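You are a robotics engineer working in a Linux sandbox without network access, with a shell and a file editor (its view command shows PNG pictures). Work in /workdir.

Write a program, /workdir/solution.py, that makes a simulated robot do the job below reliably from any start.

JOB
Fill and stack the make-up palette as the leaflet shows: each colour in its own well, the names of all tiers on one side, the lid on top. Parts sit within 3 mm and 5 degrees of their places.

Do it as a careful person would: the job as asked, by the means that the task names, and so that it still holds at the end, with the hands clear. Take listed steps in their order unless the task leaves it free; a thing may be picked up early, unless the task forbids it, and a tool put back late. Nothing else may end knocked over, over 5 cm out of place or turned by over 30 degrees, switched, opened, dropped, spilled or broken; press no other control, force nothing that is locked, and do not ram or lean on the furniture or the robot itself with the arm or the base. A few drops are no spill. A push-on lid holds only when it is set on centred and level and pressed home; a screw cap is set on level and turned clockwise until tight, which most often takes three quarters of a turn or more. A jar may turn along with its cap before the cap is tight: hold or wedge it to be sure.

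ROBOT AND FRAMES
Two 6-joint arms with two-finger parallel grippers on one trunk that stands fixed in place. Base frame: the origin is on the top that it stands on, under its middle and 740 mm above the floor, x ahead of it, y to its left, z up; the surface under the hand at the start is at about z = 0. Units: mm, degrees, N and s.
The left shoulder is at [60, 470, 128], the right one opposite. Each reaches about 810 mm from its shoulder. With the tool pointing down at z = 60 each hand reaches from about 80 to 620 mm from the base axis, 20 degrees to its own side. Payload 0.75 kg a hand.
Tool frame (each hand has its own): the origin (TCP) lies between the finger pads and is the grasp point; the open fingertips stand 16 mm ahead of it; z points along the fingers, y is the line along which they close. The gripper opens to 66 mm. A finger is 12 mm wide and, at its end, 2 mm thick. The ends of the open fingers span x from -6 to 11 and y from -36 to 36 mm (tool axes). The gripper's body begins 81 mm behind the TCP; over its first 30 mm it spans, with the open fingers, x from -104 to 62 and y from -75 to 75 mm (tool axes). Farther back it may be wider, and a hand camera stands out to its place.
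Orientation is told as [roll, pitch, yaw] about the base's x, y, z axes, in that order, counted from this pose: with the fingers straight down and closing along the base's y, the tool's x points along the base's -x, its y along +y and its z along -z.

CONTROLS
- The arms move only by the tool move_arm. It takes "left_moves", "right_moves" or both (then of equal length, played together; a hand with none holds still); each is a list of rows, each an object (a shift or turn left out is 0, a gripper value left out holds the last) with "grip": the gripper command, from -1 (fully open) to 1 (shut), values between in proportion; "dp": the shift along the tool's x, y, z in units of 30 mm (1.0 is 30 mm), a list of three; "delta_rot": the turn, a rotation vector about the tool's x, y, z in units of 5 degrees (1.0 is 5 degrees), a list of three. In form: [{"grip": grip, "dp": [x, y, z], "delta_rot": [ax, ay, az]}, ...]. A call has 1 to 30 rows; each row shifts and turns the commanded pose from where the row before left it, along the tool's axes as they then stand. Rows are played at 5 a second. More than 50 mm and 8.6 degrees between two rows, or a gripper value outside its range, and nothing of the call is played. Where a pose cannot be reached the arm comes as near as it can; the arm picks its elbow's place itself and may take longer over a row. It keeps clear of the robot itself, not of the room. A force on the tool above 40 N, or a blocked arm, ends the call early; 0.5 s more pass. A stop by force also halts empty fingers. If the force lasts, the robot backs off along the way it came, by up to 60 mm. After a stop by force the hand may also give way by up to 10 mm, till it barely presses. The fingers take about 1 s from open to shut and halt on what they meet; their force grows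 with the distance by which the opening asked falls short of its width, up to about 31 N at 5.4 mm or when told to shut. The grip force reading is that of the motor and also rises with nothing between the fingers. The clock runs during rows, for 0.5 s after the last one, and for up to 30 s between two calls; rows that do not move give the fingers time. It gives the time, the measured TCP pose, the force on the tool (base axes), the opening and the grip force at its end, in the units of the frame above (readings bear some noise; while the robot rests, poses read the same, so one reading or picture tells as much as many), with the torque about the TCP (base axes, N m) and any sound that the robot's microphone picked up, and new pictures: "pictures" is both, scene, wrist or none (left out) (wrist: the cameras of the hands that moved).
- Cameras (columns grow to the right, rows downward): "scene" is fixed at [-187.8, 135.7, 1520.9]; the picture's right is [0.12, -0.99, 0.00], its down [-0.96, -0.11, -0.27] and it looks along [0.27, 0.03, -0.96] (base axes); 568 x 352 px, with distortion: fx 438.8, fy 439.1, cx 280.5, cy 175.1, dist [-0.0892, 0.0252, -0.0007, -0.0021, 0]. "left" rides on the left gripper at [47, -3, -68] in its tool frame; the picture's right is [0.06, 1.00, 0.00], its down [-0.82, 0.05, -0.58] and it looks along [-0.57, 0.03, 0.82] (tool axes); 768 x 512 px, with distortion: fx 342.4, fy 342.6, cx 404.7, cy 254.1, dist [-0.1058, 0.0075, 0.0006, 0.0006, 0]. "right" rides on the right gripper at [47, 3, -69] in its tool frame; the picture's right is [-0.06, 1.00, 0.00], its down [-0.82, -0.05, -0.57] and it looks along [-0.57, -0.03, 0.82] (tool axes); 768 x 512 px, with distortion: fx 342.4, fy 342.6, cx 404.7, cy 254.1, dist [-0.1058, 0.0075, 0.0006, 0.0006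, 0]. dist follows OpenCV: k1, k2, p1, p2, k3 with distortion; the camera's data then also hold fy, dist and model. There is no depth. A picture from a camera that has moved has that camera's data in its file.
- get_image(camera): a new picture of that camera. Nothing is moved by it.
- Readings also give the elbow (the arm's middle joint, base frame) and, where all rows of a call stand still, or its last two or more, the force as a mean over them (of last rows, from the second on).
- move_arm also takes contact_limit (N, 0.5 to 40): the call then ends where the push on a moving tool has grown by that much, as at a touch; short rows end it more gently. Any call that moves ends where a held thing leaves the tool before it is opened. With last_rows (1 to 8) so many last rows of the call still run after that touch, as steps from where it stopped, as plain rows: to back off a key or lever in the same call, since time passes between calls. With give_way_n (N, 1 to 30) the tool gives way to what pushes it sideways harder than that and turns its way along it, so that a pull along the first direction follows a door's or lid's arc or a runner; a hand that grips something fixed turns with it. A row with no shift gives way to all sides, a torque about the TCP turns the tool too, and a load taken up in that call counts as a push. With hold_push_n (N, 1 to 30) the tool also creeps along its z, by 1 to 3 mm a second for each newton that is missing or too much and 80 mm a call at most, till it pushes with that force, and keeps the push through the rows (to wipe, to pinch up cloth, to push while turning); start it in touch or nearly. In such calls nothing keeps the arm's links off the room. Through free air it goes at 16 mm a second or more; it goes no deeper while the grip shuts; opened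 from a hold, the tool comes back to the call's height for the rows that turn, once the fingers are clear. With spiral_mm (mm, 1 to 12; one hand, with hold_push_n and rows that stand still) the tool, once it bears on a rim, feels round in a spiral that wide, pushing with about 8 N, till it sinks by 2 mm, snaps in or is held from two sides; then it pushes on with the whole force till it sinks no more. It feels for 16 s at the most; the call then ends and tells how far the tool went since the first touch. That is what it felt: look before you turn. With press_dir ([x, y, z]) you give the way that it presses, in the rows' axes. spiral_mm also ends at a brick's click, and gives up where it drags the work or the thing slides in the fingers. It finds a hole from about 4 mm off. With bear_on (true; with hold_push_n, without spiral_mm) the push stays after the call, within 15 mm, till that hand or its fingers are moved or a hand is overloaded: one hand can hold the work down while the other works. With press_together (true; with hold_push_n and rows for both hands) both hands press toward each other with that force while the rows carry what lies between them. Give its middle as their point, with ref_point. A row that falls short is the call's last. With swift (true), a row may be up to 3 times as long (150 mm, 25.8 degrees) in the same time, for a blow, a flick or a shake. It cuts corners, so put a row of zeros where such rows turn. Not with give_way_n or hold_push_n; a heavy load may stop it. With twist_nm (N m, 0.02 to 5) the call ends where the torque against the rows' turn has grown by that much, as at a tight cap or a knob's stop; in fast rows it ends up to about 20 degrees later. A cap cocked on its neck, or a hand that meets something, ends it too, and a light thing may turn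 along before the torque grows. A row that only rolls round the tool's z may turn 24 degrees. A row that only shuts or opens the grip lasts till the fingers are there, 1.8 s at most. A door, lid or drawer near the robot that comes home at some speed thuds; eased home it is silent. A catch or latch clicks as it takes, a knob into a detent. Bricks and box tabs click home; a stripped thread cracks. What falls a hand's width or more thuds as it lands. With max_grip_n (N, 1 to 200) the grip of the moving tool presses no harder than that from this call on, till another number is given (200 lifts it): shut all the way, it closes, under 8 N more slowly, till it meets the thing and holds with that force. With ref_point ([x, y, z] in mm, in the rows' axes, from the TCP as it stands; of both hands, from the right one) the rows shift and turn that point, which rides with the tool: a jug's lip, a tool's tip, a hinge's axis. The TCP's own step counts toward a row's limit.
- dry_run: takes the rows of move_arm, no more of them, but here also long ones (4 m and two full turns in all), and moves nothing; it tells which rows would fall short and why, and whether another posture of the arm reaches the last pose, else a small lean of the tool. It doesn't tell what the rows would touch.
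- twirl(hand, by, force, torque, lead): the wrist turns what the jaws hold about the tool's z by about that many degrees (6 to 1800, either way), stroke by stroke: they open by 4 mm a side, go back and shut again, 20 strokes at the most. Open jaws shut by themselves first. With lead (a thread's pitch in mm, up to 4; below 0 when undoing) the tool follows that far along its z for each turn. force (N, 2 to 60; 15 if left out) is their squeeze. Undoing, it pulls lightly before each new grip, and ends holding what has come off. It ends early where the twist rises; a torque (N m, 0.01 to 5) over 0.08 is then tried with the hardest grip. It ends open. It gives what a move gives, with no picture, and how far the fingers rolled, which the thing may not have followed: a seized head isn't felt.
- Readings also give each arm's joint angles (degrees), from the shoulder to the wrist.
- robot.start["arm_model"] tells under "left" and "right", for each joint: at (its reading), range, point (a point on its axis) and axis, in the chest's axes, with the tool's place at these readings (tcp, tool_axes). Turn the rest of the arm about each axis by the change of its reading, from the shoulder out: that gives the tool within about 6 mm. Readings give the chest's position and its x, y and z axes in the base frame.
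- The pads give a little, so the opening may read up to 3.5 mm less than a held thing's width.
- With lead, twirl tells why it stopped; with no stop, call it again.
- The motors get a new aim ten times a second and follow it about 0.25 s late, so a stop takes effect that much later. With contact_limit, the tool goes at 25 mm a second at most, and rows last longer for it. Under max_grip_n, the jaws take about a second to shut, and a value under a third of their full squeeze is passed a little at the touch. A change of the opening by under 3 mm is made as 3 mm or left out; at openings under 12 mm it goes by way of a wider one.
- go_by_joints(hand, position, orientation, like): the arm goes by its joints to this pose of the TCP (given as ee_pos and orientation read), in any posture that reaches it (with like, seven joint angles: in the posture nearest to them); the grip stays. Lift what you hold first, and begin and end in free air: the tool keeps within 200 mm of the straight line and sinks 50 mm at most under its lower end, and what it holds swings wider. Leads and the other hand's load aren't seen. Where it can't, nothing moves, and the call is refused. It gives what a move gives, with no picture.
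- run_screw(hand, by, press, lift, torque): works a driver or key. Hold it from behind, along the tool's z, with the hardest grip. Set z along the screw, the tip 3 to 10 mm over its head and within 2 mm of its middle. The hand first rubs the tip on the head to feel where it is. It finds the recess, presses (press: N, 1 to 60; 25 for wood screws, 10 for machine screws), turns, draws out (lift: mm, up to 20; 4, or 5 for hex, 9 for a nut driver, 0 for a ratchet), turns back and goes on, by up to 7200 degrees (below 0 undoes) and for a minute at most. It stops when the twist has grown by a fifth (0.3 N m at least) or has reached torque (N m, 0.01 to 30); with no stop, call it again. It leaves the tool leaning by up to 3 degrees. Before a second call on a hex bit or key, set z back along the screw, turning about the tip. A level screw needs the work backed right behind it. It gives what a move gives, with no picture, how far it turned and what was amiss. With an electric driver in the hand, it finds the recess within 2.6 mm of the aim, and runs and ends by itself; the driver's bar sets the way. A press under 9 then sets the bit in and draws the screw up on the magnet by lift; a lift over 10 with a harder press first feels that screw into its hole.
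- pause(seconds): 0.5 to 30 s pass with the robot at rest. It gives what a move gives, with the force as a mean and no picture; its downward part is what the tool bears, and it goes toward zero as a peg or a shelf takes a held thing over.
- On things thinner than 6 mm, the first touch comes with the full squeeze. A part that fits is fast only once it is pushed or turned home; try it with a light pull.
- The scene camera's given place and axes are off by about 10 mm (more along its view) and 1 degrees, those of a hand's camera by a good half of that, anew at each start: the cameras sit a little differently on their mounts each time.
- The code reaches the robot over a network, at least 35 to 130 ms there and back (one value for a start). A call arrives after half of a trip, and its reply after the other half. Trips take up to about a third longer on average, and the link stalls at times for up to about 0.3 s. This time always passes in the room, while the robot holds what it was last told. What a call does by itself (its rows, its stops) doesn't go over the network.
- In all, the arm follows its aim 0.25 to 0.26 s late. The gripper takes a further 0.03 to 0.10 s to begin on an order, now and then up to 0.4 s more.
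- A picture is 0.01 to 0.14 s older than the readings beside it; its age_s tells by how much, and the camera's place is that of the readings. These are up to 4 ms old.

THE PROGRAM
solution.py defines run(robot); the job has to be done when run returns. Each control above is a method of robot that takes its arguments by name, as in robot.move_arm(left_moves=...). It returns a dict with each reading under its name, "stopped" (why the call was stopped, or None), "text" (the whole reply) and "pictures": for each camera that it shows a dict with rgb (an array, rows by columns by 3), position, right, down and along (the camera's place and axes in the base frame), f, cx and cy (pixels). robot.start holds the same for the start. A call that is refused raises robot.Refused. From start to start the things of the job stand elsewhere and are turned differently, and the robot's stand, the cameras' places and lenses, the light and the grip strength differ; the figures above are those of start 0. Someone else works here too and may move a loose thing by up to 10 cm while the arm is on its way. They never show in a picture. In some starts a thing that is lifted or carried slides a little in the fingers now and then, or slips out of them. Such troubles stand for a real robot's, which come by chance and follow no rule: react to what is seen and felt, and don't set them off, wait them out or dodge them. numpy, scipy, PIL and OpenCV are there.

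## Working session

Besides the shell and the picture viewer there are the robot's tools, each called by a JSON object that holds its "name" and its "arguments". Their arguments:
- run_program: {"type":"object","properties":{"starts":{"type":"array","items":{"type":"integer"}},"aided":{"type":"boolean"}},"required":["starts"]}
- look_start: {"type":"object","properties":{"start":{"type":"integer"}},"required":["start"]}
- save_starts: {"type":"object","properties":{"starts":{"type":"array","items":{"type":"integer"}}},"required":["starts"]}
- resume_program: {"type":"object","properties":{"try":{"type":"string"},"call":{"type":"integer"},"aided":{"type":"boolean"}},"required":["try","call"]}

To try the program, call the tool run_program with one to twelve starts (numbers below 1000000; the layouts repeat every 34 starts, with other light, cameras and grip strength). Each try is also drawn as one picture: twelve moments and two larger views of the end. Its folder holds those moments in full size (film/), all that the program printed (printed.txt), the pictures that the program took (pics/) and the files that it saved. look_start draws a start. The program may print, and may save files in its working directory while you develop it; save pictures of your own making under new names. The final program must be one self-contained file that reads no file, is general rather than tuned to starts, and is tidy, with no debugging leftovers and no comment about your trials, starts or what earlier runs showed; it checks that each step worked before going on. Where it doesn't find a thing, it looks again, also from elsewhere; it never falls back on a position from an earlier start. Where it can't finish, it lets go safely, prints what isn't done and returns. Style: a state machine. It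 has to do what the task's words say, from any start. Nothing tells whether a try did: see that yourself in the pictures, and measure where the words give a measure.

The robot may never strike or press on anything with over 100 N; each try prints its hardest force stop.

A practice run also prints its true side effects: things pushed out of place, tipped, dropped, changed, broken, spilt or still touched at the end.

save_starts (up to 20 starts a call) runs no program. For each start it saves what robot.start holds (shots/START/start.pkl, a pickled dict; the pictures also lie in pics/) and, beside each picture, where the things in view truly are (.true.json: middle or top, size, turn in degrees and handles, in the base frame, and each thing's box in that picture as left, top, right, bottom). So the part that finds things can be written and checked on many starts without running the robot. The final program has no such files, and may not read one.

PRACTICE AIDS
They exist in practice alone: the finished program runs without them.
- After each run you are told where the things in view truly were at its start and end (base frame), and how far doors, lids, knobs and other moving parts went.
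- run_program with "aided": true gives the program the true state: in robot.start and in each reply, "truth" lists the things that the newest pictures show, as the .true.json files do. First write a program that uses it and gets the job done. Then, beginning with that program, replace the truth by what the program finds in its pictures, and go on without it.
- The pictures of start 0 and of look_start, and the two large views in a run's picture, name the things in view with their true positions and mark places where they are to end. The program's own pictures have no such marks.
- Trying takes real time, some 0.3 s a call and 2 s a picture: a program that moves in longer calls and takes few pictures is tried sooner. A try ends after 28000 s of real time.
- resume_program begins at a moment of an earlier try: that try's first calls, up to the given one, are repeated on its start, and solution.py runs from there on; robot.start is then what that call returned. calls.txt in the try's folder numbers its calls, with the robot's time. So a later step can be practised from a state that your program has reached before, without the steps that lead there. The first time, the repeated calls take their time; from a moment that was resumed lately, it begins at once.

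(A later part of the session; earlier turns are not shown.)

```bash
cd /workdir && cat src/i_table.py src/j_plan.py
```

```text
# --------------------------------------------------------------------------------------- the table

def upright(pose, z=None):
    """A part's pose with its tilt taken out, and at the height z if that is given."""
    x, y, middle = carry(pose, [0, 0, GRIP_HEIGHT])
    return level(x, y, middle - GRIP_HEIGHT if z is None else z, yaw_of(pose))


class Table:
    """Where the parts were last seen, which of them are in the palette, and what else stands in the way."""

    LEAN = 0.5                                  # the leaflet leans back by this much of its height

    def __init__(self, views):
        self.poses, self.seated = {}, ["base"]
        chart = Map(views, 0.0)
        covered = np.uint8((chart.votes(View.is_wood) < 0.3) & (chart.points[..., 0] > 440))
        fixed = cv2.morphologyEx(covered, cv2.MORPH_OPEN, np.ones((31, 31)))
        self.corner = chart.low
        self.open_space = cv2.distanceTransform(1 - fixed, cv2.DIST_L2, 5) * Map.CELL
        ahead = chart.points[(fixed > 0) & (np.abs(chart.points[..., 1]) < 400), 0]
        self.front = ahead.min(initial=chart.points[..., 0].max())
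        self.note_pans(views)
        for name in PALETTE:
            if name not in self.poses:
                self.find(views, name)

    @property
    def slabs(self):
        """The slabs that the palette has so far, from the bottom up."""
        return [name for name in self.seated if shape_of(name) in SLABS]

    @property
    def height(self):
        return max([pose[2, 3] + shape_of(name).size[2] for name, pose in self.poses.items()] + [BASE.size[2]])

    def seat(self, name):
        tier, place = place_of(name)
        return self.poses[tier] @ place

    def from_fixtures(self, points):
        """How far points are from the leaflet and the other things at the back, and from the robot's pole and feet."""
        cells = (points[..., :2] - self.LEAN * points[..., 2:] * [1, 0] - self.corner) / Map.CELL
        last = np.array(self.open_space.shape[::-1]) - 1
        gaps = [sample(self.open_space, np.clip(cells, 0, last)), length(points[..., :2]) - 40]
        foot = np.maximum(105 - 0.3 * points[..., 2], 78)
        return np.min(gaps + [length(points[..., :2] - shoulder(hand)[:2]) - foot for hand in SIDE], 0)

    def from_part(self, points, name):
        shape, local = shape_of(name), carry(inv(self.poses[name]), points)
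        radius = shape.size[1] / 2 if shape is ROUND else 0.0
        out = np.abs(local[..., :2]) - np.array(shape.size[:2]) / 2 + radius
        aside = length(np.maximum(out, 0)) + np.minimum(out.max(-1), 0) - radius
        return np.maximum(aside, local[..., 2] - shape.size[2])

    def clearance(self, points, ignore=()):
        parts = [self.from_part(points, name) for name in self.poses if name not in ignore]
        return np.min([self.from_fixtures(points), *parts], 0)

    def note(self, name, pose):
        """Notes a part's pose, turned as nearly as before as its looks allow."""
        if name in self.poses:
            turn = yaw_of(self.poses[name]) - yaw_of(pose)
            pose = pose @ rot(2, turn if shape_of(name) is ROUND else 180 * np.round(turn / 180))
        self.put(name, pose)

    def put(self, name, pose):
        """Notes a part's pose; with the palette's highest slab goes all that is in the palette."""
        self.poses[name] = pose
        if name in self.seated:
            for count, slab in enumerate(self.slabs[::-1]):
                self.poses[slab] = shift(z=-count * SHOULDER) @ pose
            for part in self.seated:
                if shape_of(part) not in SLABS:
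                    self.poses[part] = self.seat(part)

    def _contents(self, name, pose):
        """The shapes and poses of the parts in a tier at this pose."""
        return [(shape_of(part), pose @ place_of(part)[1]) for part in self.seated[1:] if place_of(part)[0] == name]

    def fit(self, views, name, pose, reach, rise=0.7, tilt=0.01, screens=()):
        """Fits a part's edges to pictures, near a pose whose height and tilt are in doubt by so much.

        Gives the pose and how well it is borne out: over a half where the part is there."""
        shape, spread = shape_of(name), np.array([reach, reach, rise, tilt, tilt, reach])
        if shape in PANS:
            return fit_face(views, shape, pose, reach, spread)
        filled = [round(place[0, 3], 1) for _, place in self._contents(name, np.eye(4))]
        return fit_edges(views, shape, pose, reach, spread, filled, [*screens, *self._contents(name, pose)])

    def has_colour(self, views, name, pose, screens=()):
        """Whether the pictures show a part's own colour at this pose, as far as they show the place."""
        shape, colour = PALETTE[name]
        points = shape.outline(-4.0 if shape is APPLICATOR else -7.0, shape.size[2])
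        points = carry(pose, points[np.abs(points[:, 0]) < shape.face[0] / 2])
        verdicts = []
        for view in views:
            rgb = view.colours(points, [*screens, *self._contents(name, pose)])
            if len(rgb) > 5 and shape in PANS:
                verdicts.append(name in Pan(view, shape, pose, gaps_of(view, np.median(rgb, 0))).names())
            elif len(rgb) > 5:
                verdicts.append(np.median(view.gap(rgb, colour)) < 1.8)
        return any(verdicts) or not verdicts

    def sight(self, views, name, screens=()):
        """Measures a part anew; tells whether the pictures show it near where it was."""
        pose = self.poses[name]
        if name in self.seated:
            pose, share = self.fit(views, name, upright(pose, SHOULDER * self.slabs.index(name)), 5.0, screens=screens)
        elif pose[2, 3] < RAISED:
            pose, share = self.fit(views, name, upright(pose, 0.0), 5.0, screens=screens)
        else:
            pose, share = self.fit(views, name, pose, 5.0, 4.0, 10.0, screens)
        there = share > 0.5 and (name in self.seated or self.has_colour(views, name, pose, screens))
        log('  sight', name, pose[:3, 3], round(yaw_of(pose), 1), 'moved', (inv(self.poses[name]) @ pose)[:3, 3], 'tilt', round(tilt_of(pose), 1), 'q', round(share, 2), there)
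        if there:
            self.note(name, pose)
        return there

    def note_pans(self, views, but=None):
        """Notes the loose pans that the pictures show beyond doubt, each where most of them show it."""
        seen = {}
        for view in views:
            for pan in pans_in(view):
                if len(pan.names()) == 1 and pan.among_wood() and self.from_fixtures(pan.on_table()[:3, 3]) > 0:
                    seen.setdefault(pan.names()[0], []).insert(0, pan.on_table())
        for name, poses in seen.items():
            if name not in self.seated and name != but:
                self.note(name, min(poses, key=lambda pose: sum(min(apart(pose, other), 8) for other in poses)))

    def find(self, views, name):
        """Looks for a part anywhere in the pictures; tells whether it is there."""
        for pose in self._pans(views, name) if shape_of(name) in PANS else self._long_parts(views, name):
            if self.from_fixtures(pose[:3, 3]) > 0:
                self.note(name, pose)
                log('  found', name, pose[:3, 3], round(yaw_of(pose), 1))
                return True
        return False

    def _pans(self, views, name):
        for view in views[::-1]:
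            for pan in pans_in(view, self.height):
                rivals = [other for other in self.poses if other != name and pan.gaps[other] < pan.gaps[name] + 0.2]
                sight_line = np.linspace(pan.on_table()[:3, 3], pan.pose[:3, 3], 5) * [1, 1, 0]
                if name in pan.names() and all(self.from_part(sight_line, other).min() > -2 for other in rivals):
                    raised = pan.pose[2, 3] > 0.12 * length(view.camera[:3, 3] - pan.pose[:3, 3])
                    yield pan.pose if raised else pan.on_table()

    def _long_parts(self, views, name):
        shape, stack = shape_of(name), SHOULDER * (len(self.slabs) - 1)
        twins = [pose for other, pose in self.poses.items() if other != name and PALETTE[other] == PALETTE[name]]
        for z in [stack] if name in self.seated else [0.0, stack + SHOULDER + 3]:
            for score, x, y, yaw in Map(views, z + (6 if shape is APPLICATOR else 19)).places(name, 3):
                pose = level(x, y, z, yaw)
                if score > 0.3 and all(apart(pose, twin) > 10 for twin in twins):
                    marks = carry(pose, np.outer(np.linspace(-0.4, 0.4, 5), [shape.size[0], 0, 0]))
                    near = sorted(views, key=lambda view: length(view.camera[:3, 3] - pose[:3, 3]) / (len(view.colours(marks)) + 0.1))
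                    loose = z > 0 and name not in self.seated
                    pose, share = self.fit(near[:2], name, pose, 5.0, *((6.0, 5.0) if loose else ()))
                    if share > 0.5 and self.has_colour(near[:2], name, pose):
                        yield pose

# ---------------------------------------------------------------------------------------- planning

PAD = np.array([3.5, 0.0, 13.0])                # the spot between the fingertips that grips (tool frame)
PITCHES = (0, -10, -20, -28, -35)
HOVER = 50.0
RELAY_COST = 6.0

# Points of the gripper's +y half when it is shut: x, y, z, whether they open with it, and the room they want.
GRIPPER = np.array([(x, y, z, opens, room) for xs, ys, z, opens, room in [
    ((-1.3, 3.7, 8.7), (0, 2), 16, 1, 4), ((-5, 11), (5,), 6, 1, 4), ((-10, 14), (12,), -8, 1, 5),
    ((-19, 19), (22,), -32, 1, 8), ((-20, 30), (30, 50), -41, 1, 8), ((40, 62), (0, 20), -58, 0, 10),
    ((-104, -50, 0, 62), (0, 40, 75), -81, 0, 20), ((-104, 62), (0, 75), -125, 0, 20),
    ((-45, 45), (0, 45), -200, 0, 20)] for x in xs for y in ys], float)


def grasp_at(turn, pitch):
    """The tool's pose in the frame of a part that it grips."""
    return tool_pose((0, 0, GRIP_HEIGHT), turn, pitch) @ shift(*-PAD)


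def width_across(name, turn):
    shape = shape_of(name)
    return shape.size[0] if shape is BLUSH and turn % 180 else shape.size[1]


def strain(arm, tool):
    """The cost of a tool pose to the arm; it is infinite beyond the joints' ranges."""
    room = in_range(arm.joints_for(tool))
    return max(14 - room, 0) ** 2 / 20 if room > 0 else np.inf


def crowding(table, tools, openings, ignore=()):
    """The cost of tool poses for coming near other things."""
    half = GRIPPER[:, :3] + np.multiply.outer(np.array(openings) / 2, GRIPPER[:, 3:4] * [0, 1, 0])
    points = np.array([carry(tool, np.vstack([own, own * [1, -1, 1]])) for tool, own in zip(tools, half)])
    room = (table.clearance(points, ignore) / np.tile(GRIPPER[:, 4], 2)).min(1)
    return 12 * np.maximum(1 - room, 0) ** 2


@dataclass
class Plan:
    """How a part is moved: the arm, its grasp, and the part's turn on its seat or on a free spot."""
    cost: float
    arm: Arm
    turn: int
    pitch: int
    end_turn: int
    spot: np.ndarray = None

    @property
    def grasp(self):
        return grasp_at(self.turn, self.pitch)


class Planner:
    def __init__(self, arms, table):
        self.arms, self.table = arms, table
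        self.failed = []                        # the tool poses with which a part could not be taken or put

    def holds(self, name, pose, ignore):
        """For each way of holding a part (arm, pitch, turn), the least cost of doing so at a pose, and the turn."""
        shape = shape_of(name)
        ways = list(itertools.product(PITCHES, range(0, 360, shape.step)))
        tools = [pose @ grasp_at(turn, pitch) for pitch, turn in ways]
        openings = [min(width_across(name, turn) + 14, FULL_OPENING) for _, turn in ways]
        best = {}
        for (pitch, turn), tool, cost in zip(ways, tools, crowding(self.table, tools, openings, ignore)):
            cost += (pitch / 13) ** 2 + (width_across(name, turn) > shape.size[1])
            cost += sum(5 * (apart(tool, other) < 15 and length(turn_of(inv(tool) @ other)) < 25) for other in self.failed)
            for arm in self.arms:
                total = cost + max(strain(arm, tool), strain(arm, shift(z=HOVER) @ tool))
                hold = arm, pitch, turn % shape.symmetry
                best[hold] = min(best.get(hold, (np.inf, 0)), (total, turn))
        return best

    @staticmethod
    def join(start, end, spot=None):
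        """The best plan for the holds at two places."""
        hold = min(start, key=lambda hold: start[hold][0] + end[hold][0])
        return Plan(start[hold][0] + end[hold][0], hold[0], start[hold][1], hold[1], end[hold][1] - start[hold][1], spot)

    def free_spots(self, name, count):
        """Poses on the bare table that both arms reach, the handiest first."""
        shape = shape_of(name)
        spots = [level(x, y, 0, yaw) for x in range(120, 440, 20) for y in range(-140, 141, 20)
                 for yaw in range(0, 180, 180 if shape is ROUND else 30)]
        outlines = np.array([carry(spot, shape.outline(z=1.0)[::2]) for spot in spots])
        room = self.table.clearance(outlines, [name]).min(1)
        reach = np.max([length(outlines[..., :2] - shoulder(hand)[:2]).max(1) for hand in SIDE], 0)
        chosen = []
        for k in np.argsort(reach + 4 * np.maximum(40 - room, 0)):
            if room[k] > 16 and all(apart(spots[k], other) > 50 or abs(yaw_of(spots[k]) - yaw_of(other)) > 40 for other in chosen):
                chosen.append(spots[k])
                if len(chosen) == count:
                    break
        return chosen

    def to_seat(self, name):
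        """The plan that takes a part to its seat, or first to a free spot where it can be gripped anew."""
        start = self.holds(name, upright(self.table.poses[name]), [name])
        end = self.holds(name, self.table.seat(name), [name, place_of(name)[0]])
        plans = [self.join(start, end)]
        if plans[0].cost > RELAY_COST:
            for spot in self.free_spots(name, 6):
                between_them = self.holds(name, spot, [name])
                plans.append(self.join(start, between_them, spot))
                plans[-1].cost += self.join(between_them, end).cost + RELAY_COST
        return min(plans, key=lambda plan: plan.cost)

    def vantages(self, point, distance, yaws, pitches):
        """The arms and tool poses that show a point between the open fingers, the best first."""
        ways = list(itertools.product(yaws, pitches))
        tools = [tool_pose(point, yaw, pitch) @ shift(0.5 * distance, 0, -0.87 * distance - TIP) for yaw, pitch in ways]
        costs = crowding(self.table, [shift(z=-15) @ tool for tool in tools], [FULL_OPENING] * len(tools))
        found = [(cost + strain(arm, tool) + k / 100, arm, tool) for k, (tool, cost) in enumerate(zip(tools, costs)) for arm in self.arms]
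        return [(arm, tool) for cost, arm, tool in sorted(found, key=lambda entry: entry[0]) if cost < 12]
```

```bash
cd /workdir && cat src/z_job.py; cat exp/devtail.py
```

```text
# ----------------------------------------------------------------------------------------- the job

# Tool poses of the left arm: heading and distance from its shoulder, height, spin, pitch and roll.
PARKED = (10, 260, 260, 0, 0, 0)
SURVEY = [(-25, 380, 250, 80, -20, 0), (-35, 330, 120, 50, 0, 0), (-75, 250, 240, 110, 20, 0),
          (-60, 520, 110, 100, 0, 0), (-75, 520, 260, 80, 20, -10), (-55, 580, 220, 20, -20, 0),
          (-55, 480, 110, -20, 0, 0), (-65, 580, 190, -40, -20, 5), (-45, 380, 110, -120, 0, 0),
          (-65, 580, 180, -100, 20, 10), (-35, 580, 220, -150, 20, 0), (-10, 510, 290, -150, 20, -15),
          (-10, 240, 220, -120, 20, 0), (-25, 410, 240, -40, 20, 5), (-35, 240, 250, -20, 20, 10),
          (15, 240, 220, -80, -20, 0)]
PATIENCE = 10                                   # setbacks with one part before the job is given up


def lookout(hand, heading, distance, z, spin, pitch, roll):
    side = SIDE[hand]
    position = carry(level(*shoulder(hand)[:2], 0, side * heading), [distance, 0, z])
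    return tool_pose(position, side * (heading + spin), pitch, side * roll)


class Job:
    """The state machine. Each state is a method that returns the next state, or None at the end."""

    def __init__(self, robot):
        self.robot = robot
        self.arms = [Arm(robot, hand) for hand in SIDE]
        self.arm = self.arms[0]                 # the arm at work; the other one is parked
        self.views, self.table, self.planner = [], None, None
        self.name, self.plan = "base", None
        self.held = None                        # the pose of the part in the fingers, in the tool's frame
        self.missing, self.named = set(), set()
        self.setbacks = Counter()

    def run(self):
        state = self.survey
        while state and self.setbacks[self.name] < 2 * PATIENCE:
            try:
                log(f'{state.__name__.upper()} {self.name} [call {REC.n}]')
                state = state()
            except (Blocked, self.robot.Refused) as reason:
                self.setback(f"a move ended early ({reason})")
                state = self.recover
        undone = [name for name in PALETTE if not self.table or name not in self.table.seated]
        print("Not in place: " + ", ".join(undone) if undone else "The palette is filled and closed.")

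    def setback(self, what):
        self.setbacks[self.name] += 1
        print(f"{self.name}: {what}")

    # Moves and measures that several states share.

    @property
    def shape(self):
        return shape_of(self.name)

    @property
    def width(self):
        return width_across(self.name, self.plan.turn)

    @property
    def goal(self):
        """Where the part in the fingers is to go."""
        return (self.table.seat(self.name) if self.plan.spot is None else self.plan.spot) @ rot(2, self.plan.end_turn)

    def above_goal(self, height):
        return shift(z=height) @ self.goal @ inv(self.held)

    def roomy(self, tool):
        """The tool pose nearest to this one that is well off the leaflet, the pole and the arm's foot."""
        for centre, radius in berths(self.arm.hand):
            out = tool[:2, 3] - centre
            tool = shift(*out * max(radius / length(out) - 1, 0)) @ tool
        return shift(min(self.table.front - 110 - tool[0, 3], 0)) @ tool

    def route(self, end):
        """Tool poses that lead to end above all parts, by way of places where the hand has room to turn."""
        start, poses = self.arm.tool, [end]
        turn = length(turn_of(inv(start) @ end))
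        if self.table and (apart(start, end) > 25 or turn > 20):
            above = [shift(z=max(self.table.height + 40 - pose[2, 3], 0)) @ pose for pose in (start, end)]
            detour = [self.roomy(pose) for pose in above] if apart(start, end) > 100 or turn > 20 else []
            for pose in (above[1], *detour[::-1], above[0]):
                if min(np.abs(pose - other).max() for other in (start, poses[0])) > 2:
                    poses.insert(0, pose)
        return poses

    def park(self):
        self.arm.go(*self.route(lookout(self.arm.hand, *PARKED)), opening=FULL_OPENING)

    def look_from(self, arm, tool):
        if arm is not self.arm:
            self.park()
            self.arm = arm
        return arm.go(*self.route(tool), picture=True, opening=FULL_OPENING)

    def holding(self):
        return self.width - 4 < self.arm.opening < self.width + 2

    def fingertips(self):
        """How high the lowest corner of the fingertips stands over the underside of the part that they hold."""
        corners = [(x, side * self.width / 2, TIP) for x in FINGER_EDGE[1:3, 0] for side in (-1, 1)]
        return carry(inv(self.held), corners)[:, 2].min()

    def hindrance(self, tool):
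        """The cost of a tool pose with the part in the fingers."""
        room = self.table.from_fixtures(carry(tool @ self.held, self.shape.outline())).min()
        return strain(self.arm, tool) + crowding(self.table, [tool], [self.width], [self.name])[0] + max(15 - room, 0) ** 2 / 5

    def follow_held(self, view):
        """Measures the part in the fingers anew; tells whether it is still about where it was gripped."""
        pose, share = self.table.fit([view], self.name, view.tool @ self.held, 4.0, 3.0, 4.0)
        held = inv(view.tool) @ pose
        slid = length(carry(held, self.shape.outline()) - carry(self.held, self.shape.outline())).max()
        log('  held', (inv(self.held) @ held)[:3, 3], turn_of(inv(self.held) @ held), 'slid', round(slid, 1), 'q', round(share, 2), 'opening', self.arm.opening)
        if share > 0.45 and slid > 1.5:
            self.held = held
        return share > 0.45 and self.holding()

    def let_go(self):
        self.arm.grip(min(self.width + 12, FULL_OPENING))
        self.held = None
        self.arm.rise(4, self.shape.size[2] + 2)

    # The states.

    def survey(self):
        """Both hands look at the table from many sides, which also tells how the arms truly stand."""
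        for self.arm in self.arms:
            self.arm.anchor()
            self.park()
        aside = np.array([4, -10, 10, 10, 0, 0]) * self.setbacks[self.name]
        for self.arm in self.arms:
            self.views += [self.arm.go(lookout(self.arm.hand, *row + aside), picture=True) for row in SURVEY]
            self.park()
        if not calibrate(self.arms, self.views):
            self.setback("the pictures of the table do not agree")
            return self.survey if self.setbacks[self.name] < 3 else None
        self.table = Table(self.views)
        self.planner = Planner(self.arms, self.table)
        self.missing, self.views = set(PALETTE) - set(self.table.poses), []
        log('  missing', self.missing, 'front', self.table.front)
        return self.choose

    def choose(self):
        """Takes up the next part of the leaflet, once it and the palette are known."""
        todo = [name for name in PALETTE if name not in self.table.seated]
        if not todo:
            return self.finish
        for self.name in (self.table.slabs[-1], todo[0]):
            if self.setbacks[self.name] >= PATIENCE:
                return self.finish
            if self.name in self.missing:
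                return self.search
            if self.shape.wells and self.name not in self.named:
                return self.read_name
        self.plan = self.planner.to_seat(self.name)
        log('  plan', self.plan.arm.hand, 'turn', self.plan.turn, self.plan.end_turn, 'pitch', self.plan.pitch, 'cost', round(self.plan.cost, 1), 'spot', self.plan.spot is not None and self.plan.spot[:2, 3])
        if self.plan.cost == np.inf:
            self.setback("it is out of reach")
            return self.finish
        return self.approach

    def lose(self, name):
        self.setback(f"the {name} is not where it was")
        self.missing.add(name)
        return self.choose

    def search(self):
        """Looks round the place where a part was last seen, then all over the table."""
        stands, views, before = [], [], self.table.poses.get(self.name)
        if before is not None:
            for yaw in (0, 180, 90, 270):
                stands += self.planner.vantages(before[:3, 3], 150, yaw + np.array([0, -30, 30]), (0, -15))[:1]
        aside = np.array([4, -10, 10, 10, 0, 0]) * (1 + self.setbacks[self.name] % 3)
        stands += [(arm, lookout(arm.hand, *row + aside)) for arm in self.arms for row in SURVEY]
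        for arm, tool in stands:
            views = views[-3:] + [self.look_from(arm, tool)]
            self.table.note_pans(views[-1:], but=self.name)
            if self.table.find(views[-1:] if self.shape in PANS else views, self.name):
                self.missing.remove(self.name)
                if before is None or abs(wrap(yaw_of(before) - yaw_of(self.table.poses[self.name]))) > 30:
                    self.named.discard(self.name)
                return self.choose
        self.setbacks[self.name] += PATIENCE // 2
        self.setback("it is nowhere to be seen")
        return self.choose

    def read_name(self):
        """Looks at a tier's long sides till it is plain which of them bears the name."""
        sides = []
        for turn in (0, 180):
            side = self.table.poses[self.name] @ rot(2, turn) @ shift(0, -self.shape.size[1] / 2, SHOULDER / 2)
            yaws = yaw_of(side) + 90 + np.array([0, -25, 25, -45, 45])
            sides += [(turn, *stand) for stand in self.planner.vantages(side[:3, 3], 85, yaws, (-15, -5, -25))[:1]]
        strengths = {}
        for turn, arm, tool in sorted(sides, key=lambda side: side[1] is not self.arm):
            view = self.look_from(arm, tool)
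            if not self.table.sight([view], self.name):
                return self.lose(self.name)
            strengths[turn] = lettering(view, self.table.poses[self.name] @ rot(2, turn))
            log('  lettering', strengths)
            if strengths[turn] > LEGIBLE:
                break
        if not strengths:
            self.setback("its sides cannot be seen")
            return self.finish
        turn = max((0, 180), key=lambda turn: strengths.get(turn, LEGIBLE / 2))
        self.table.put(self.name, self.table.poses[self.name] @ rot(2, turn))
        self.named.add(self.name)
        return self.choose

    def approach(self):
        """Hovers over the part and makes sure that it and its neighbours lie as planned."""
        name, table, before = self.name, self.table, self.table.poses[self.name]
        target = upright(before) @ self.plan.grasp
        crowded = crowding(table, [target], [self.width + 14], [name])[0]
        hover = shift(z=HOVER) @ target
        views = [self.look_from(self.plan.arm, hover @ shift(y=45))] if before[2, 3] >= RAISED else []
        views.append(self.look_from(self.plan.arm, hover))
        table.note_pans(views, but=name)
        if not table.sight(views, name):
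            return self.lose(name)
        if crowding(table, [target], [self.width + 14], [name])[0] > crowded + 3:
            self.setback("its neighbours have moved")
            return self.choose
        return self.grasp

    def grasp(self):
        arm, pose = self.arm, self.table.poses[self.name]
        target = upright(pose) @ self.plan.grasp
        arm.go(shift(z=24) @ target, opening=min(self.width + 16, FULL_OPENING))
        arm.go(shift(z=10) @ target)
        arm.go(target)
        log('  at grasp', arm.tool[:3, 3] - target[:3, 3])
        if arm.tool[2, 3] < target[2, 3] + 4:
            view = arm.grip(0, self.shape.force, picture=True)
            centred = view.tool @ shift(y=-carry(inv(view.tool), pose[:3, 3])[1]) @ inv(view.tool) @ pose
            pose, share = self.table.fit([view], self.name, centred, 4.0, 0.7, 1.0 + tilt_of(pose))
            self.held = inv(view.tool) @ pose
            log('  gripped', arm.opening, (self.plan.grasp @ self.held)[:3, 3], turn_of(self.plan.grasp @ self.held), 'q', round(share, 2))
            if self.holding() and share > 0.45:
                self.table.poses[self.name] = pose
                return self.lift
        self.setback("the fingers did not get it")
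        self.planner.failed.append(target)
        self.let_go()
        return self.choose

    def lift(self):
        """Lifts the part and takes it over its goal."""
        self.arm.rise(4, 30)
        if self.plan.spot is not None:
            self.arm.go(*self.route(self.above_goal(30)))
            return self.lower
        return self.align

    def align(self):
        """Measures the palette and the part in the fingers in the same picture."""
        arm, hover, below = self.arm, self.above_goal(32), self.table.slabs[-1]
        across = hover[:3, 1]
        stands = [(0 if self.shape in PANS else 6, hover)]
        for ahead, aside in itertools.product((60, 30, 0), (-1, 1)):
            offset = ahead * np.cross([0, 0, 1], across) + aside * (self.width + 66) / 2 * across
            stands.append((3 - ahead / 30, shift(*offset) @ hover))
        for _, tool in sorted(stands, key=lambda stand: stand[0] + self.hindrance(stand[1]))[:2]:
            view = arm.go(*self.route(tool), picture=True)
            if not self.follow_held(view) or (self.shape not in SLABS and self.fingertips() < DEPTH / 2):
                self.setback("it does not sit well in the fingers")
                return self.put_back
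            if self.table.sight([view], below, [(self.shape, view.tool @ self.held)]):
                return self.lower
        self.lose(below)
        return self.put_back

    def lower(self):
        """Lines the part up just above its goal, then sets it straight down."""
        arm, outline = self.arm, self.shape.outline()
        arm.go(self.above_goal(28), self.above_goal(20))
        for height in (14, 11, 10, 9, 8.5, 8):
            arm.go(self.above_goal(height))
            miss = length((carry(arm.tool @ self.held, outline) - carry(self.goal, outline))[:, :2]).max()
            log('  at', height, 'miss', round(miss, 2), arm.tool[:3, 3] - self.above_goal(height)[:3, 3])
            if height < 12 and miss < (1.3 if self.shape in SLABS else 0.8):
                break
        floor = DEPTH if self.plan.spot is None and self.shape not in SLABS else 0.0
        home = self.above_goal(0)[2, 3]
        end = home + max(floor - self.fingertips(), -0.5)
        with suppress(Blocked):
            arm.rise(end - arm.tool[2, 3], contact_limit=25)
            if arm.tool[2, 3] > end + 1.0:
                log('  short', arm.tool[2, 3] - end)
                arm.rise(max(end - arm.tool[2, 3], -2.5), contact_limit=20)
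        log('  down', arm.tool[:3, 3] - self.above_goal(0)[:3, 3], 'tips', round(self.fingertips(), 1), 'F', arm.reply[arm.hand + '_contact_force'])
        if arm.tool[2, 3] > home + 3.4 and self.setbacks[self.name] % 3 < 2:
            self.setback("it does not go down")
            return self.lift
        return self.release

    def put_back(self):
        """Returns the part to where it was taken from or, if that was not the bare table, to a free spot."""
        self.arm.grip(0, self.shape.force)
        if not self.holding():
            return self.recover
        spot = upright(self.table.poses[self.name])
        if spot[2, 3] >= RAISED:
            spots = [free @ rot(2, turn) for free in self.planner.free_spots(self.name, 6) for turn in range(0, 360, self.shape.step)]
            spot = min(spots, key=lambda free: self.hindrance(free @ inv(self.held)), default=spot)
        self.plan.spot, self.plan.end_turn = spot, 0
        return self.lift

    def release(self):
        self.table.poses[self.name] = self.goal
        self.let_go()
        return self.check if self.plan.spot is None else self.choose

    def check(self):
        """Looks whether the part sits down in its place."""
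        name, table = self.name, self.table
        view = self.arm.rise(32, picture=True, opening=FULL_OPENING)
        if self.shape not in SLABS:
            table.sight([view], table.slabs[-1], [(self.shape, self.goal)])
        pose, share = table.fit([view], name, self.goal, 4.0, *((3.0, 2.0) if self.shape in SLABS else (0.8, 6.0)))
        top = self.shape.outline(z=self.shape.size[2])
        miss = carry(pose, top) - carry(self.goal, top)
        aside, high = length(miss[:, :2].mean(0)), miss[:, 2].max()
        log('  check', miss.mean(0), 'tilt', round(tilt_of(pose), 1), 'high', round(high, 1), 'q', round(share, 2), _true(self))
        if share > 0.5 and high < 2.8 and aside < (4.0 if self.shape in SLABS else 1.8):
            table.seated.append(name)
            table.put(table.slabs[-1], upright(pose) if self.shape in SLABS else table.poses[table.slabs[-1]])
        else:
            self.setback("it does not sit in its place")
            table.poses[name] = shift(z=2.0) @ (pose if share > 0.5 else self.goal)
        return self.choose

    def recover(self):
        """Goes on after a move that ended early, or after the part has left the fingers."""
        if not self.table:
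            return self.survey if self.setbacks[self.name] < 3 else None
        if self.held is not None:
            self.arm.grip(0, self.shape.force)
            log('  opening', self.arm.opening)
            if self.holding():
                return self.put_back
            self.table.poses[self.name] = upright(self.arm.tool @ self.held, 0.0)
            self.held = None
            self.lose(self.name)
        self.arm.rise(4, 40)
        return self.choose

    def finish(self):
        self.park()


def run(robot):
    Job(robot).run()

# ===== development harness =====
import pickle as _pickle, sys as _sys, time as _time, traceback as _tb
class _Rec:
    def __init__(s,robot):
        s._r=robot; s.start=robot.start; s.Refused=robot.Refused; s.f=open('log.pk','wb'); s.n=0; s.put('start',{},robot.start)
    def put(s,name,k,r):
        d=dict(r); s.last=r
        if d.get('pictures'): d['pictures']={c:dict(p,rgb=cv2.imencode('.png',p['rgb'])[1]) for c,p in d['pictures'].items()}
        _pickle.dump((name,k,d),s.f); s.f.flush()
    def __getattr__(s,name):
        def call(**k):
            try: r=getattr(s._r,name)(**k)
            except s.Refused as e: s.put(name,k,{'refused':str(e)}); s.n+=1; print('  REFUSED',name,e); raise
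            s.n+=1; s.put(name,k,r)
            if r.get('stopped'): print('  STOPPED',s.n,r['stopped'])
            return r
        return call
def _tname(n): return n.replace(' eyeshadow','').replace('palette base','base').replace('palette ','').replace('blush pan','blush')
def _truth(r): return {_tname(t['name']):t for t in r.get('truth',[])}
def log(*a): print(*a)
def _true(job):
    T=[(_tname(t['name']),t) for t in REC.last.get('truth',[])]; n=job.name
    if not T: return ''
    tier=place_of(n)[0]; tp=lambda t: level(*t['centre'][:2],t['foot_top_z'][0],t['yaw'])
    own=[t for k,t in T if k==n or ('applicator' in k and 'applicator' in n) or ('lid' in k and n=='lid')]; under=[t for k,t in T if k==tier]
    if not own or not under: return 'TRUE?'
    d,t=min(((inv(tp(under[0])@place_of(n)[1])@tp(t),t) for t in own),key=lambda e:length(e[0][:3,3])); return f'TRUE {d[:3,3].round(1)} yaw {yaw_of(d):.0f} tilt {t["tilt"]}'
_run=run
def run(robot):
    np.set_printoptions(precision=2,suppress=True,linewidth=200)
    old=_sys.stdout; _sys.stdout=open('out.txt','w',buffering=1); t0=_time.time(); rec=_Rec(robot); globals()['REC']=rec
    try: _run(rec)
    except Exception: _tb.print_exc(file=_sys.stdout); print(_tb.format_exc()[-600:],file=old)
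    _sys.stdout=old; print('calls',rec.n,'real',round(_time.time()-t0)); print(open('out.txt').read()[-200:])
```

```bash
cd /workdir && cat exp/base.py exp/ed.py exp/sumry.py exp/e20.py; ls runs; ls runs/017* ; cat exp/t54.py
```

```text
import sys,time,glob; sys.path.insert(0,'/workdir')
from common import load,truth,pickle,montage,bgr,json
for f in sorted(glob.glob('/workdir/src/[a-y]_*.py')): exec(compile(open(f).read(),f,'exec'))
np.set_printoptions(precision=2,suppress=True,linewidth=200)
def tname(n): return n.replace(' eyeshadow','').replace('palette base','base').replace('palette ','').replace('blush pan','blush')
def tpose(t): return level(t['centre'][0],t['centre'][1],t['foot_top_z'][0],t['yaw'])
class FakeArm:
    def __init__(s,h,start):
        s.hand=h; s.offsets=np.zeros(6); s.mount=inv(read_tool(start,h))@read_camera(start['pictures'][h]); s.mount[:3,3]=47,-3*SIDE[h],-68
import __main__
for _n in ("View","Build"): setattr(__main__,_n,globals()[_n])
def show(v,g=0.8): return (255*(np.ascontiguousarray(v.rgb[...,::-1])/255.)**g).astype(np.uint8)
def calviews(k):
    V=pickle.load(open(f'/workdir/v/cal{k}.pkl','rb'))
    for v in V: v.rgb=v.rgb.astype(np.float32); v.tint=v.tint.astype(np.float32); v.update()
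    return V
def readlog(run):
    f=open(glob.glob(f'/workdir/runs/{run}*/log.pk')[0],'rb'); L=[]
    while True:
        try: L.append(pickle.load(f))
        except EOFError: return L
def unpack(r):
    r=dict(r)
    if r.get('pictures'): r['pictures']={c:dict(p,rgb=cv2.imdecode(p['rgb'],1)) for c,p in r['pictures'].items()}
    return r
import os
def surveyed(s,run='015',redo=False):
    L=readlog(f'{run}_start{s}'+'/'*0) if False else [x for x in _log(f'/workdir/runs/{run}_start{s}/log.pk')]
    class R: start=unpack(L[0][2])
    arms={h:Arm(R,h) for h in SIDE}; views=[]; T=dict(truth(s%34)); T={tname(n):t for n,t in T.items()}
    for n,k,r in L[1:]:
        for t in r.get('truth',[]): T[tname(t['name'])]=t
        for h in r.get('pictures') or (): 
            if h in SIDE: views.append(View(arms[h],unpack(r)))
    f=f'/workdir/v/err{s}.pkl'
    if os.path.exists(f) and not redo:
        for h,e in pickle.load(open(f,'rb')).items(): arms[h].adopt(e)
        for v in views: v.update()
    else:
        fingers=[]
        for a in arms.values():
            V=[v for v in views if v.arm is a]; F=max((FingerOutline(v) for v in V[:4]),key=lambda f:f.quality); e=a.errors; e[6:12]=F.change; a.adopt(e); fingers.append(F)
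        for v in views: v.update()
        e=calibrate(list(arms.values()),fingers,views)
        for (h,a),F in zip(arms.items(),fingers): print(s,h,len(e[h]),np.percentile(e[h],[50,90,100]),'F',F.quality.round(2),np.sqrt((F.misfit(a.errors[6:12])**2).mean()).round(2),a.errors)
        pickle.dump({h:a.errors for h,a in arms.items()},open(f,'wb'))
    return arms,views,T
def _log(p):
    f=open(p,'rb')
    while True:
        try: yield pickle.load(f)
        except EOFError: return
STARTS=[3,6,7,8,10,11,12,13]
def top(views,T,z,hx,hy,s=4):
    X,Y=np.meshgrid(np.arange(-hx,hx,1/s),np.arange(hy,-hy,-1/s)); P=carry(T,np.stack([X,Y,X*0+z],-1))
    return [(sample(v.rgb,v.project(P))[...,::-1]*(0.3+0.7*v.shows(v.project(P))[...,None])).astype(np.uint8) for v in views]
def log(*a): print(*a)
def replay(run):
    L=list(_log(f'/workdir/runs/{run}/log.pk'))
    class R: start=unpack(L[0][2])
    arms={h:Arm(R,h) for h in SIDE}
    f=f'/workdir/v/err_{run}.pkl'
    if os.path.exists(f):
        for h,e in pickle.load(open(f,'rb')).items(): arms[h].adopt(e)
    else:
        views=[]
        for n,k,r in L[1:]:
            views+=[View(arms[h],unpack(r)) for h in (r.get('pictures') or ()) if h in SIDE]
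            if len(views)==32: break
        calibrate(list(arms.values()),views)
        pickle.dump({h:a.errors for h,a in arms.items()},open(f,'wb'))
    return L,arms
def viewat(L,arms,i):
    r=L[i][2]; h=[h for h in r['pictures'] if h in SIDE][0]; return View(arms[h],unpack(r))
def truthat(L,i): return {tname(t['name']):t for t in L[i][2].get('truth',[])}
def crop(v,centre,half=70,scale=3,g=0.8,marks=()):
    c=v.project(np.array(centre,float)); M=np.float32([[scale,0,half*scale-c[0]*scale],[0,scale,half*scale-c[1]*scale]])
    im=cv2.warpAffine(show(v,g),M,(2*half*scale,)*2,flags=cv2.INTER_CUBIC)
    for P,col in marks:
        for q in v.project(P): cv2.circle(im,tuple(np.int32(np.round(M@np.r_[q,1]))),1,col,-1)
    return im
def grid(ims,n):
    ims=list(ims)+[ims[0]*0]*(-len(ims)%n); return np.vstack([np.hstack(ims[j:j+n]) for j in range(0,len(ims),n)])
def sub(f,a,b,n=1):
    f='/workdir/src/'+f; s=open(f).read(); assert s.count(a)>=1,(f,a); assert n!=1 or s.count(a)==1,('many',f,a); open(f,'w').write(s.replace(a,b))
def block(f,a,b,new):
    f='/workdir/src/'+f; s=open(f).read(); i=s.index(a); j=s.index(b,i+1) if b else len(s); open(f,'w').write(s[:i]+new+s[j:])
import sys,glob,re,numpy as np
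np.set_printoptions(precision=2,suppress=True,linewidth=200)
vec=lambda s:np.array(s.split(),float)
G=[];H=[];A=[];D=[];C=[];N=[]
for d in sorted(sum((glob.glob(f'/workdir/runs/{p}*') for p in sys.argv[1:]),[])):
    T=open(d+'/out.txt').read().splitlines(); st='';ev=[];n=0
    for l in T:
        m=re.match(r'([A-Z_]+) (.*) \[call (\d+)\]',l)
        if m:
            st=m; 
            if m[1]=='LOWER': n=0
            continue
        if l.startswith('  at grasp'): A.append(vec(re.search(r'\[(.*?)\]',l)[1]))
        elif l.startswith('  at '): n+=1
        elif l.startswith('  gripped'): G.append(vec(re.search(r'\[(.*?)\]',l)[1]))
        elif l.startswith('  down'): D.append(vec(re.search(r'\[(.*?)\]',l)[1])); N.append(n)
        elif l.startswith('  held'):
            s=float(re.search(r'slid (\S+)',l)[1]); H.append(s)
            if s>2: ev.append(f'   ~{st[2]}@{st[3]} '+l.strip()[:90])
        elif l.startswith('  STOPPED') and 'LOWER' in st[1]: ev.append(f'   ~{st[2]}@{st[3]} '+l.strip()[:70])
        elif l.startswith('  check'):
            m=re.search(r'TRUE \[(.*?)\] yaw (\S+) tilt (\S+)',l)
            if m and (abs(vec(m[1])).max()>1.9 or float(m[3])>0): ev.append(f'   !{st[2]}@{st[3]} '+l.strip()[:110])
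        elif not l.startswith(' '): ev.append(f'   {st[1]}@{st[3]} '+l[:110])
    print(d.split('/')[-1],'calls',st[3],'relays',sum('spot [' in l for l in T)); print('\n'.join(ev))
for n,x in (('at grasp',A),('gripped',G),('down',D)):
    x=np.array(x); print(n,len(x),'xy',np.percentile(np.hypot(x[:,0],x[:,1]),[50,90,100]),'z',np.percentile(x[:,2],[0,10,50,90,100]))
print('stages',np.bincount(N),'slid',np.percentile(H,[50,90,97]))
def run(robot):
    arms=[Arm(robot,h) for h in SIDE]
    for a in arms: a.anchor(); a.go(lookout(a.hand,*PARKED))
    a=arms[0]
    def wait(n):
        out=[]; z=a.tool[2,3]; t=a.reply['time_s']
        for _ in range(n):
            a.reply=robot.pause(seconds=0.5); out.append(a.tool[2,3]-z)
        return np.array(out), round(a.reply['time_s']-t,1)
    for dist in (300,450,570):
        T=lambda z: lookout('left',-50,dist,z,0,0,0)
        a.go(T(140),opening=45)
        for mode in ('wait','grip','rows','wait','grip'):
            a.go(T(140),opening=45); a.go(T(104)); a.go(T(90)); a.go(T(80)); z=a.tool[2,3]
            if mode=='wait':
                w=wait(8); z1=a.tool[2,3]; a.grip(0,12); print(dist,'err %.1f'%(z-80),'wait',*w,'then grip %.1f'%(a.tool[2,3]-z1))
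            elif mode=='rows':
                a._play([{}]*8); z1=a.tool[2,3]; a._play([{}]*8); print(dist,'err %.1f'%(z-80),'rows %.1f %.1f'%(z1-z,a.tool[2,3]-z1))
            else:
                a.grip(0,12); z1=a.tool[2,3]; print(dist,'err %.1f'%(z-80),'grip %.1f'%(z1-z),'then wait',*wait(4))
002_start1
004_start0
005_start0
006_start1
006_start4
007_start1
008_start1
009_start2
010_start2
011_start2
012_start2
012_start5
012_start9
013_start2
014_start5
015_start10
015_start11
015_start12
015_start13
015_start3
015_start6
015_start7
015_start8
016_start13
016_start3
016_start6
016_start8
017_start13
017_start3
017_start6
017_start8
018_start3
runs/017_start13:
calls.txt
film
film.png
log.pk
out.txt
pics
printed.txt
solution.py

runs/017_start3:
calls.txt
film
film.png
log.pk
out.txt
pics
printed.txt
solution.py

runs/017_start6:
calls.txt
film
film.png
log.pk
out.txt
pics
printed.txt
solution.py

runs/017_start8:
calls.txt
film
film.png
log.pk
out.txt
pics
printed.txt
solution.py
exec(open('/workdir/exp/base.py').read())
D=[]
for run in ('017_start3','017_start6','017_start8','017_start13'):
    L=[(n,k,{a:b for a,b in r.items() if a not in('pictures','truth')}) for n,k,r in _log(f'/workdir/runs/{run}/log.pk')]
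    states={}
    for l in open(f'runs/{run}/out.txt'):
        import re; m=re.match(r'([A-Z_]+) (.*) \[call (\d+)\]',l)
        if m: states[int(m[3])+1]=(m[1],m[2])
    aim={h:read_tool(L[0][2],h) for h in SIDE}; st=None
    for i,(n,k,r) in enumerate(L):
        st=states.get(i,st)
        for h in SIDE:
            if h+'_moves' in k and 'refused' not in r:
                path=[]
                for row in k[h+'_moves']:
                    if 'dp' in row: aim[h]=aim[h]@nudge(np.r_[np.array(row['dp'])*30,np.array(row['delta_rot'])*5])
                    path.append(inverse(h,aim[h]))
                D.append(dict(run=run,i=i,h=h,state=st,path=np.array(path),q0=inverse(h,read_tool(L[i-1][2],h)),q=inverse(h,read_tool(r,h)),stopped=r['stopped'],F=r[h+'_contact_force'],grip=k.get('max_grip_n'),width=r[h+'_width'],dt=r['time_s']-L[i-1][2]['time_s'],limit=k.get('contact_limit'),p0=L[i-1][2][h+'_ee_pos'],p=r[h+'_ee_pos']))
                if r['stopped']: aim[h]=read_tool(r,h); print(run,i,r['stopped'])
pickle.dump(D,open('v/moves.pkl','wb'))
x=np.array([np.array(d['p'])-d['p0'] for d in D if d['grip'] and d['grip']<100 and d['state'][0]=='GRASP']); print('grip dz',np.percentile(x[:,2],[0,10,50,90,100]))
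n=0
for a,d in zip(D,D[1:]):
    if d['run']=='017_start3' and 380<=d['i']<412:
        print(d['i'],d['h'][0],d['state'][0][:5],len(d['path']),'dq',(d['q']-d['q0'])[[0,1,2,4]],'lead',(d['path'][-1]-d['q'])[[0,1,2,4]],'model+',friction(d['q'],1)[1:3],'-',friction(d['q'],-1)[1:3],'z',d['p'][2],d['F'][2])
```

```bash
cd /workdir && cat runs/018_start3/out.txt; timeout 300 python3 exp/sumry.py 017
```

```text
300 err -0.5 wait [-0.3 -0.5 -0.8 -1.  -1.2 -1.3 -1.5 -1.6] 8.6 then grip -0.3
300 err -0.6 grip -2.6 then wait [-0.2 -0.3 -0.5 -0.2] 4.3
300 err -1.1 rows -0.4 -0.5
300 err 0.4 wait [-0.3 -0.5 -0.9 -1.1 -1.3 -1.4 -1.5 -1.6] 8.5 then grip -0.9
300 err -0.3 grip -2.2 then wait [-0.2 -0.4 -0.5 -0.6] 4.2
450 err -0.5 wait [-0.3 -0.6 -0.9 -1.1 -1.6 -1.9 -2.1 -2.4] 8.6 then grip -0.3
450 err 0.8 grip -2.5 then wait [-0.1 -0.2 -0.2 -0.3] 4.3
450 err 0.8 rows -1.7 -0.3
450 err -0.3 wait [-0.4 -0.8 -1.1 -1.3 -1.6 -1.8 -2.2 -2.4] 8.6 then grip -0.6
450 err 0.6 grip -1.6 then wait [-0.2 -0.4 -0.6 -0.8] 4.3
570 err -0.8 wait [0.2 0.3 0.6 0.8 1.  1.2 1.5 1.7] 8.5 then grip 2.9
570 err -2.3 grip 2.6 then wait [0.1 0.2 0.3 0.5] 4.3
570 err 1.4 rows -0.2 -0.2
570 err -5.0 wait [ 0.   0.   0.1  0.1  0.1 -0.1 -0.1 -0.2] 8.6 then grip -1.2
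570 err 3.7 grip -2.6 then wait [0.3 0.4 0.7 1.2] 4.3
017_start13 calls 624 relays 2
   ALIGN@47 pink blush: it does not sit well in the fingers
   APPROACH@173 red pan: the red pan is not where it was
   ALIGN@231 silver pan: it does not sit well in the fingers
   ALIGN@251 silver pan: it does not sit well in the fingers
   ALIGN@269 silver pan: it does not sit well in the fingers
   ALIGN@286 silver pan: it does not sit well in the fingers
   ALIGN@390 white tier: the teal tier is not where it was
   ALIGN@411 white tier: the teal tier is not where it was
   ALIGN@431 white tier: the teal tier is not where it was
   ALIGN@450 white tier: the teal tier is not where it was
   ALIGN@472 white tier: the teal tier is not where it was
   ALIGN@491 white tier: the teal tier is not where it was
   ALIGN@514 white tier: the teal tier is not where it was
   FINISH@624 The palette is filled and closed.
017_start3 calls 703 relays 4
   LOWER@47 pink blush: it does not go down
   ALIGN@137 yellow pan: it does not sit well in the fingers
   ALIGN@156 yellow pan: it does not sit well in the fingers
   !yellow pan@185 check [-0.34 -0.47  1.77] tilt 17.7 high 5.9 q 1.0 TRUE [-3.5 -1.5 -2. ] yaw -44 tilt 17
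   CHECK@185 yellow pan: it does not sit in its place
   ALIGN@195 yellow pan: it does not sit well in the fingers
   ~brown pan@261 held [0.11 0.2  1.75] [ 0.96 -2.99 -0.  ] slid 2.5 q 0.58 opening 26.0
   ALIGN@294 silver pan: it does not sit well in the fingers
   ALIGN@311 silver pan: it does not sit well in the fingers
   ALIGN@329 silver pan: it does not sit well in the fingers
   ALIGN@381 blue pan: it does not sit well in the fingers
   ALIGN@398 blue pan: it does not sit well in the fingers
   ALIGN@414 blue pan: it does not sit well in the fingers
   ALIGN@433 blue pan: it does not sit well in the fingers
   ALIGN@453 blue pan: it does not sit well in the fingers
   ALIGN@473 blue pan: it does not sit well in the fingers
   ~blue pan@489 held [-1.09  0.62  1.48] [ 0.42 -0.49 -0.  ] slid 2.1 q 0.67 opening 25.7
   ALIGN@489 blue pan: it does not sit well in the fingers
   ~black pan@541 held [ 1.45  1.84 -2.68] [ 0.12  0.15 -0.  ] slid 3.6 q 0.61 opening 25.9
   ~first applicator@591 held [-1.02 -0.07 -1.25] [-0.08  1.61 -0.92] slid 2.7 q 0.65 opening 10.3
   ALIGN@591 first applicator: it does not sit well in the fingers
   GRASP@604 first applicator: the fingers did not get it
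   ~first applicator@630 held [ 0.29 -0.13 -0.97] [-0.63 -2.11 -0.27] slid 2.4 q 0.72 opening 10.3
   ~lid@694 held [ 1.88 -0.02 -0.58] [0.1  0.38 0.03] slid 2.3 q 0.87 opening 53.6
   FINISH@703 The palette is filled and closed.
017_start6 calls 476 relays 0
   ALIGN@65 beige blush: it does not sit well in the fingers
   ALIGN@85 beige blush: it does not sit well in the fingers
   ~silver pan@258 held [ 0.75  0.88 -1.48] [-1.98 -0.12 -0.  ] slid 2.3 q 0.64 opening 26.0
   ALIGN@258 silver pan: it does not sit well in the fingers
   ALIGN@353 black pan: it does not sit well in the fingers
   ~first applicator@406 held [ 0.04  0.03 -0.73] [ 0.2  -2.23 -0.77] slid 2.3 q 0.69 opening 10.2
   ALIGN@406 first applicator: it does not sit well in the fingers
   !second applicator@451 check [0.77 0.63 0.14] tilt 3.3 high 2.3 q 0.66 TRUE [-93.8  -0.4   0. ] yaw 0 tilt 0
   GRASP@454 lid: the fingers did not get it
   APPROACH@459 lid: the lid is not where it was
   FINISH@476 The palette is filled and closed.
017_start8 calls 574 relays 0
   ALIGN@46 pink blush: it does not sit well in the fingers
   LOWER@83 beige blush: it does not go down
   APPROACH@134 cream pan: the cream pan is not where it was
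   ~cream pan@144 held [-1.81 -0.01  1.38] [-3.54  1.54 -0.01] slid 2.9 q 0.56 opening 25.8
   LOWER@145 cream pan: it does not go down
   ~cream pan@151 held [ 2.83 -0.05 -0.38] [  2.71 -12.32   0.22] slid 4.6 q 0.61 opening 25.8
   !cream pan@160 check [ 0.48 -0.32  0.98] tilt 2.4 high 1.5 q 1.0 TRUE [ 51.5 165.8 -32. ] yaw -171 tilt 0
   LOWER@185 orange pan: it does not go down
   APPROACH@253 silver pan: the silver pan is not where it was
   LOWER@272 silver pan: it does not go down
   !silver pan@286 check [-0.01  0.88 -0.3 ] tilt 5.2 high 0.9 q 0.92 TRUE [ -0.3   0.6 -16. ] yaw -10 tilt 0
   ALIGN@348 black pan: it does not sit well in the fingers
   ~second applicator@417 held [ 0.7  -0.18 -1.35] [ 0.48 -1.9   0.31] slid 2.8 q 0.7 opening 10.4
   ALIGN@417 second applicator: the white tier is not where it was
   ~second applicator@441 held [-0.31 -0.07 -0.99] [ 0.16 -2.47 -0.34] slid 2.7 q 0.69 opening 10.0
   ALIGN@441 second applicator: the white tier is not where it was
   ALIGN@463 second applicator: it does not sit well in the fingers
   ALIGN@484 second applicator: it does not sit well in the fingers
   ~second applicator@501 held [-0.32  0.09 -0.81] [ 0.56 -2.3  -0.48] slid 2.4 q 0.67 opening 10.0
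   ALIGN@501 second applicator: the white tier is not where it was
   ~second applicator@525 held [ 0.37 -0.72 -0.86] [-1.25 -1.03  1.21] slid 2.2 q 0.68 opening 10.0
   ALIGN@525 second applicator: the white tier is not where it was
   ~lid@566 held [ 1.8  -0.06 -0.59] [ 0.32  0.2  -0.02] slid 2.1 q 0.86 opening 53.6
   FINISH@574 The palette is filled and closed.
at grasp 124 xy [1.01 1.75 3.94] z [-5.83 -2.59  0.03  1.59  9.41]
gripped 122 xy [0.73 1.74 7.25] z [-5.95  0.07  1.53  4.09  7.9 ]
down 127 xy [0.78 1.73 3.8 ] z [-1.25 -0.08  0.56  2.72  4.75]
stages [ 0  0 53 23 24  6 21] slid [0.7 2.1 2.7]
```

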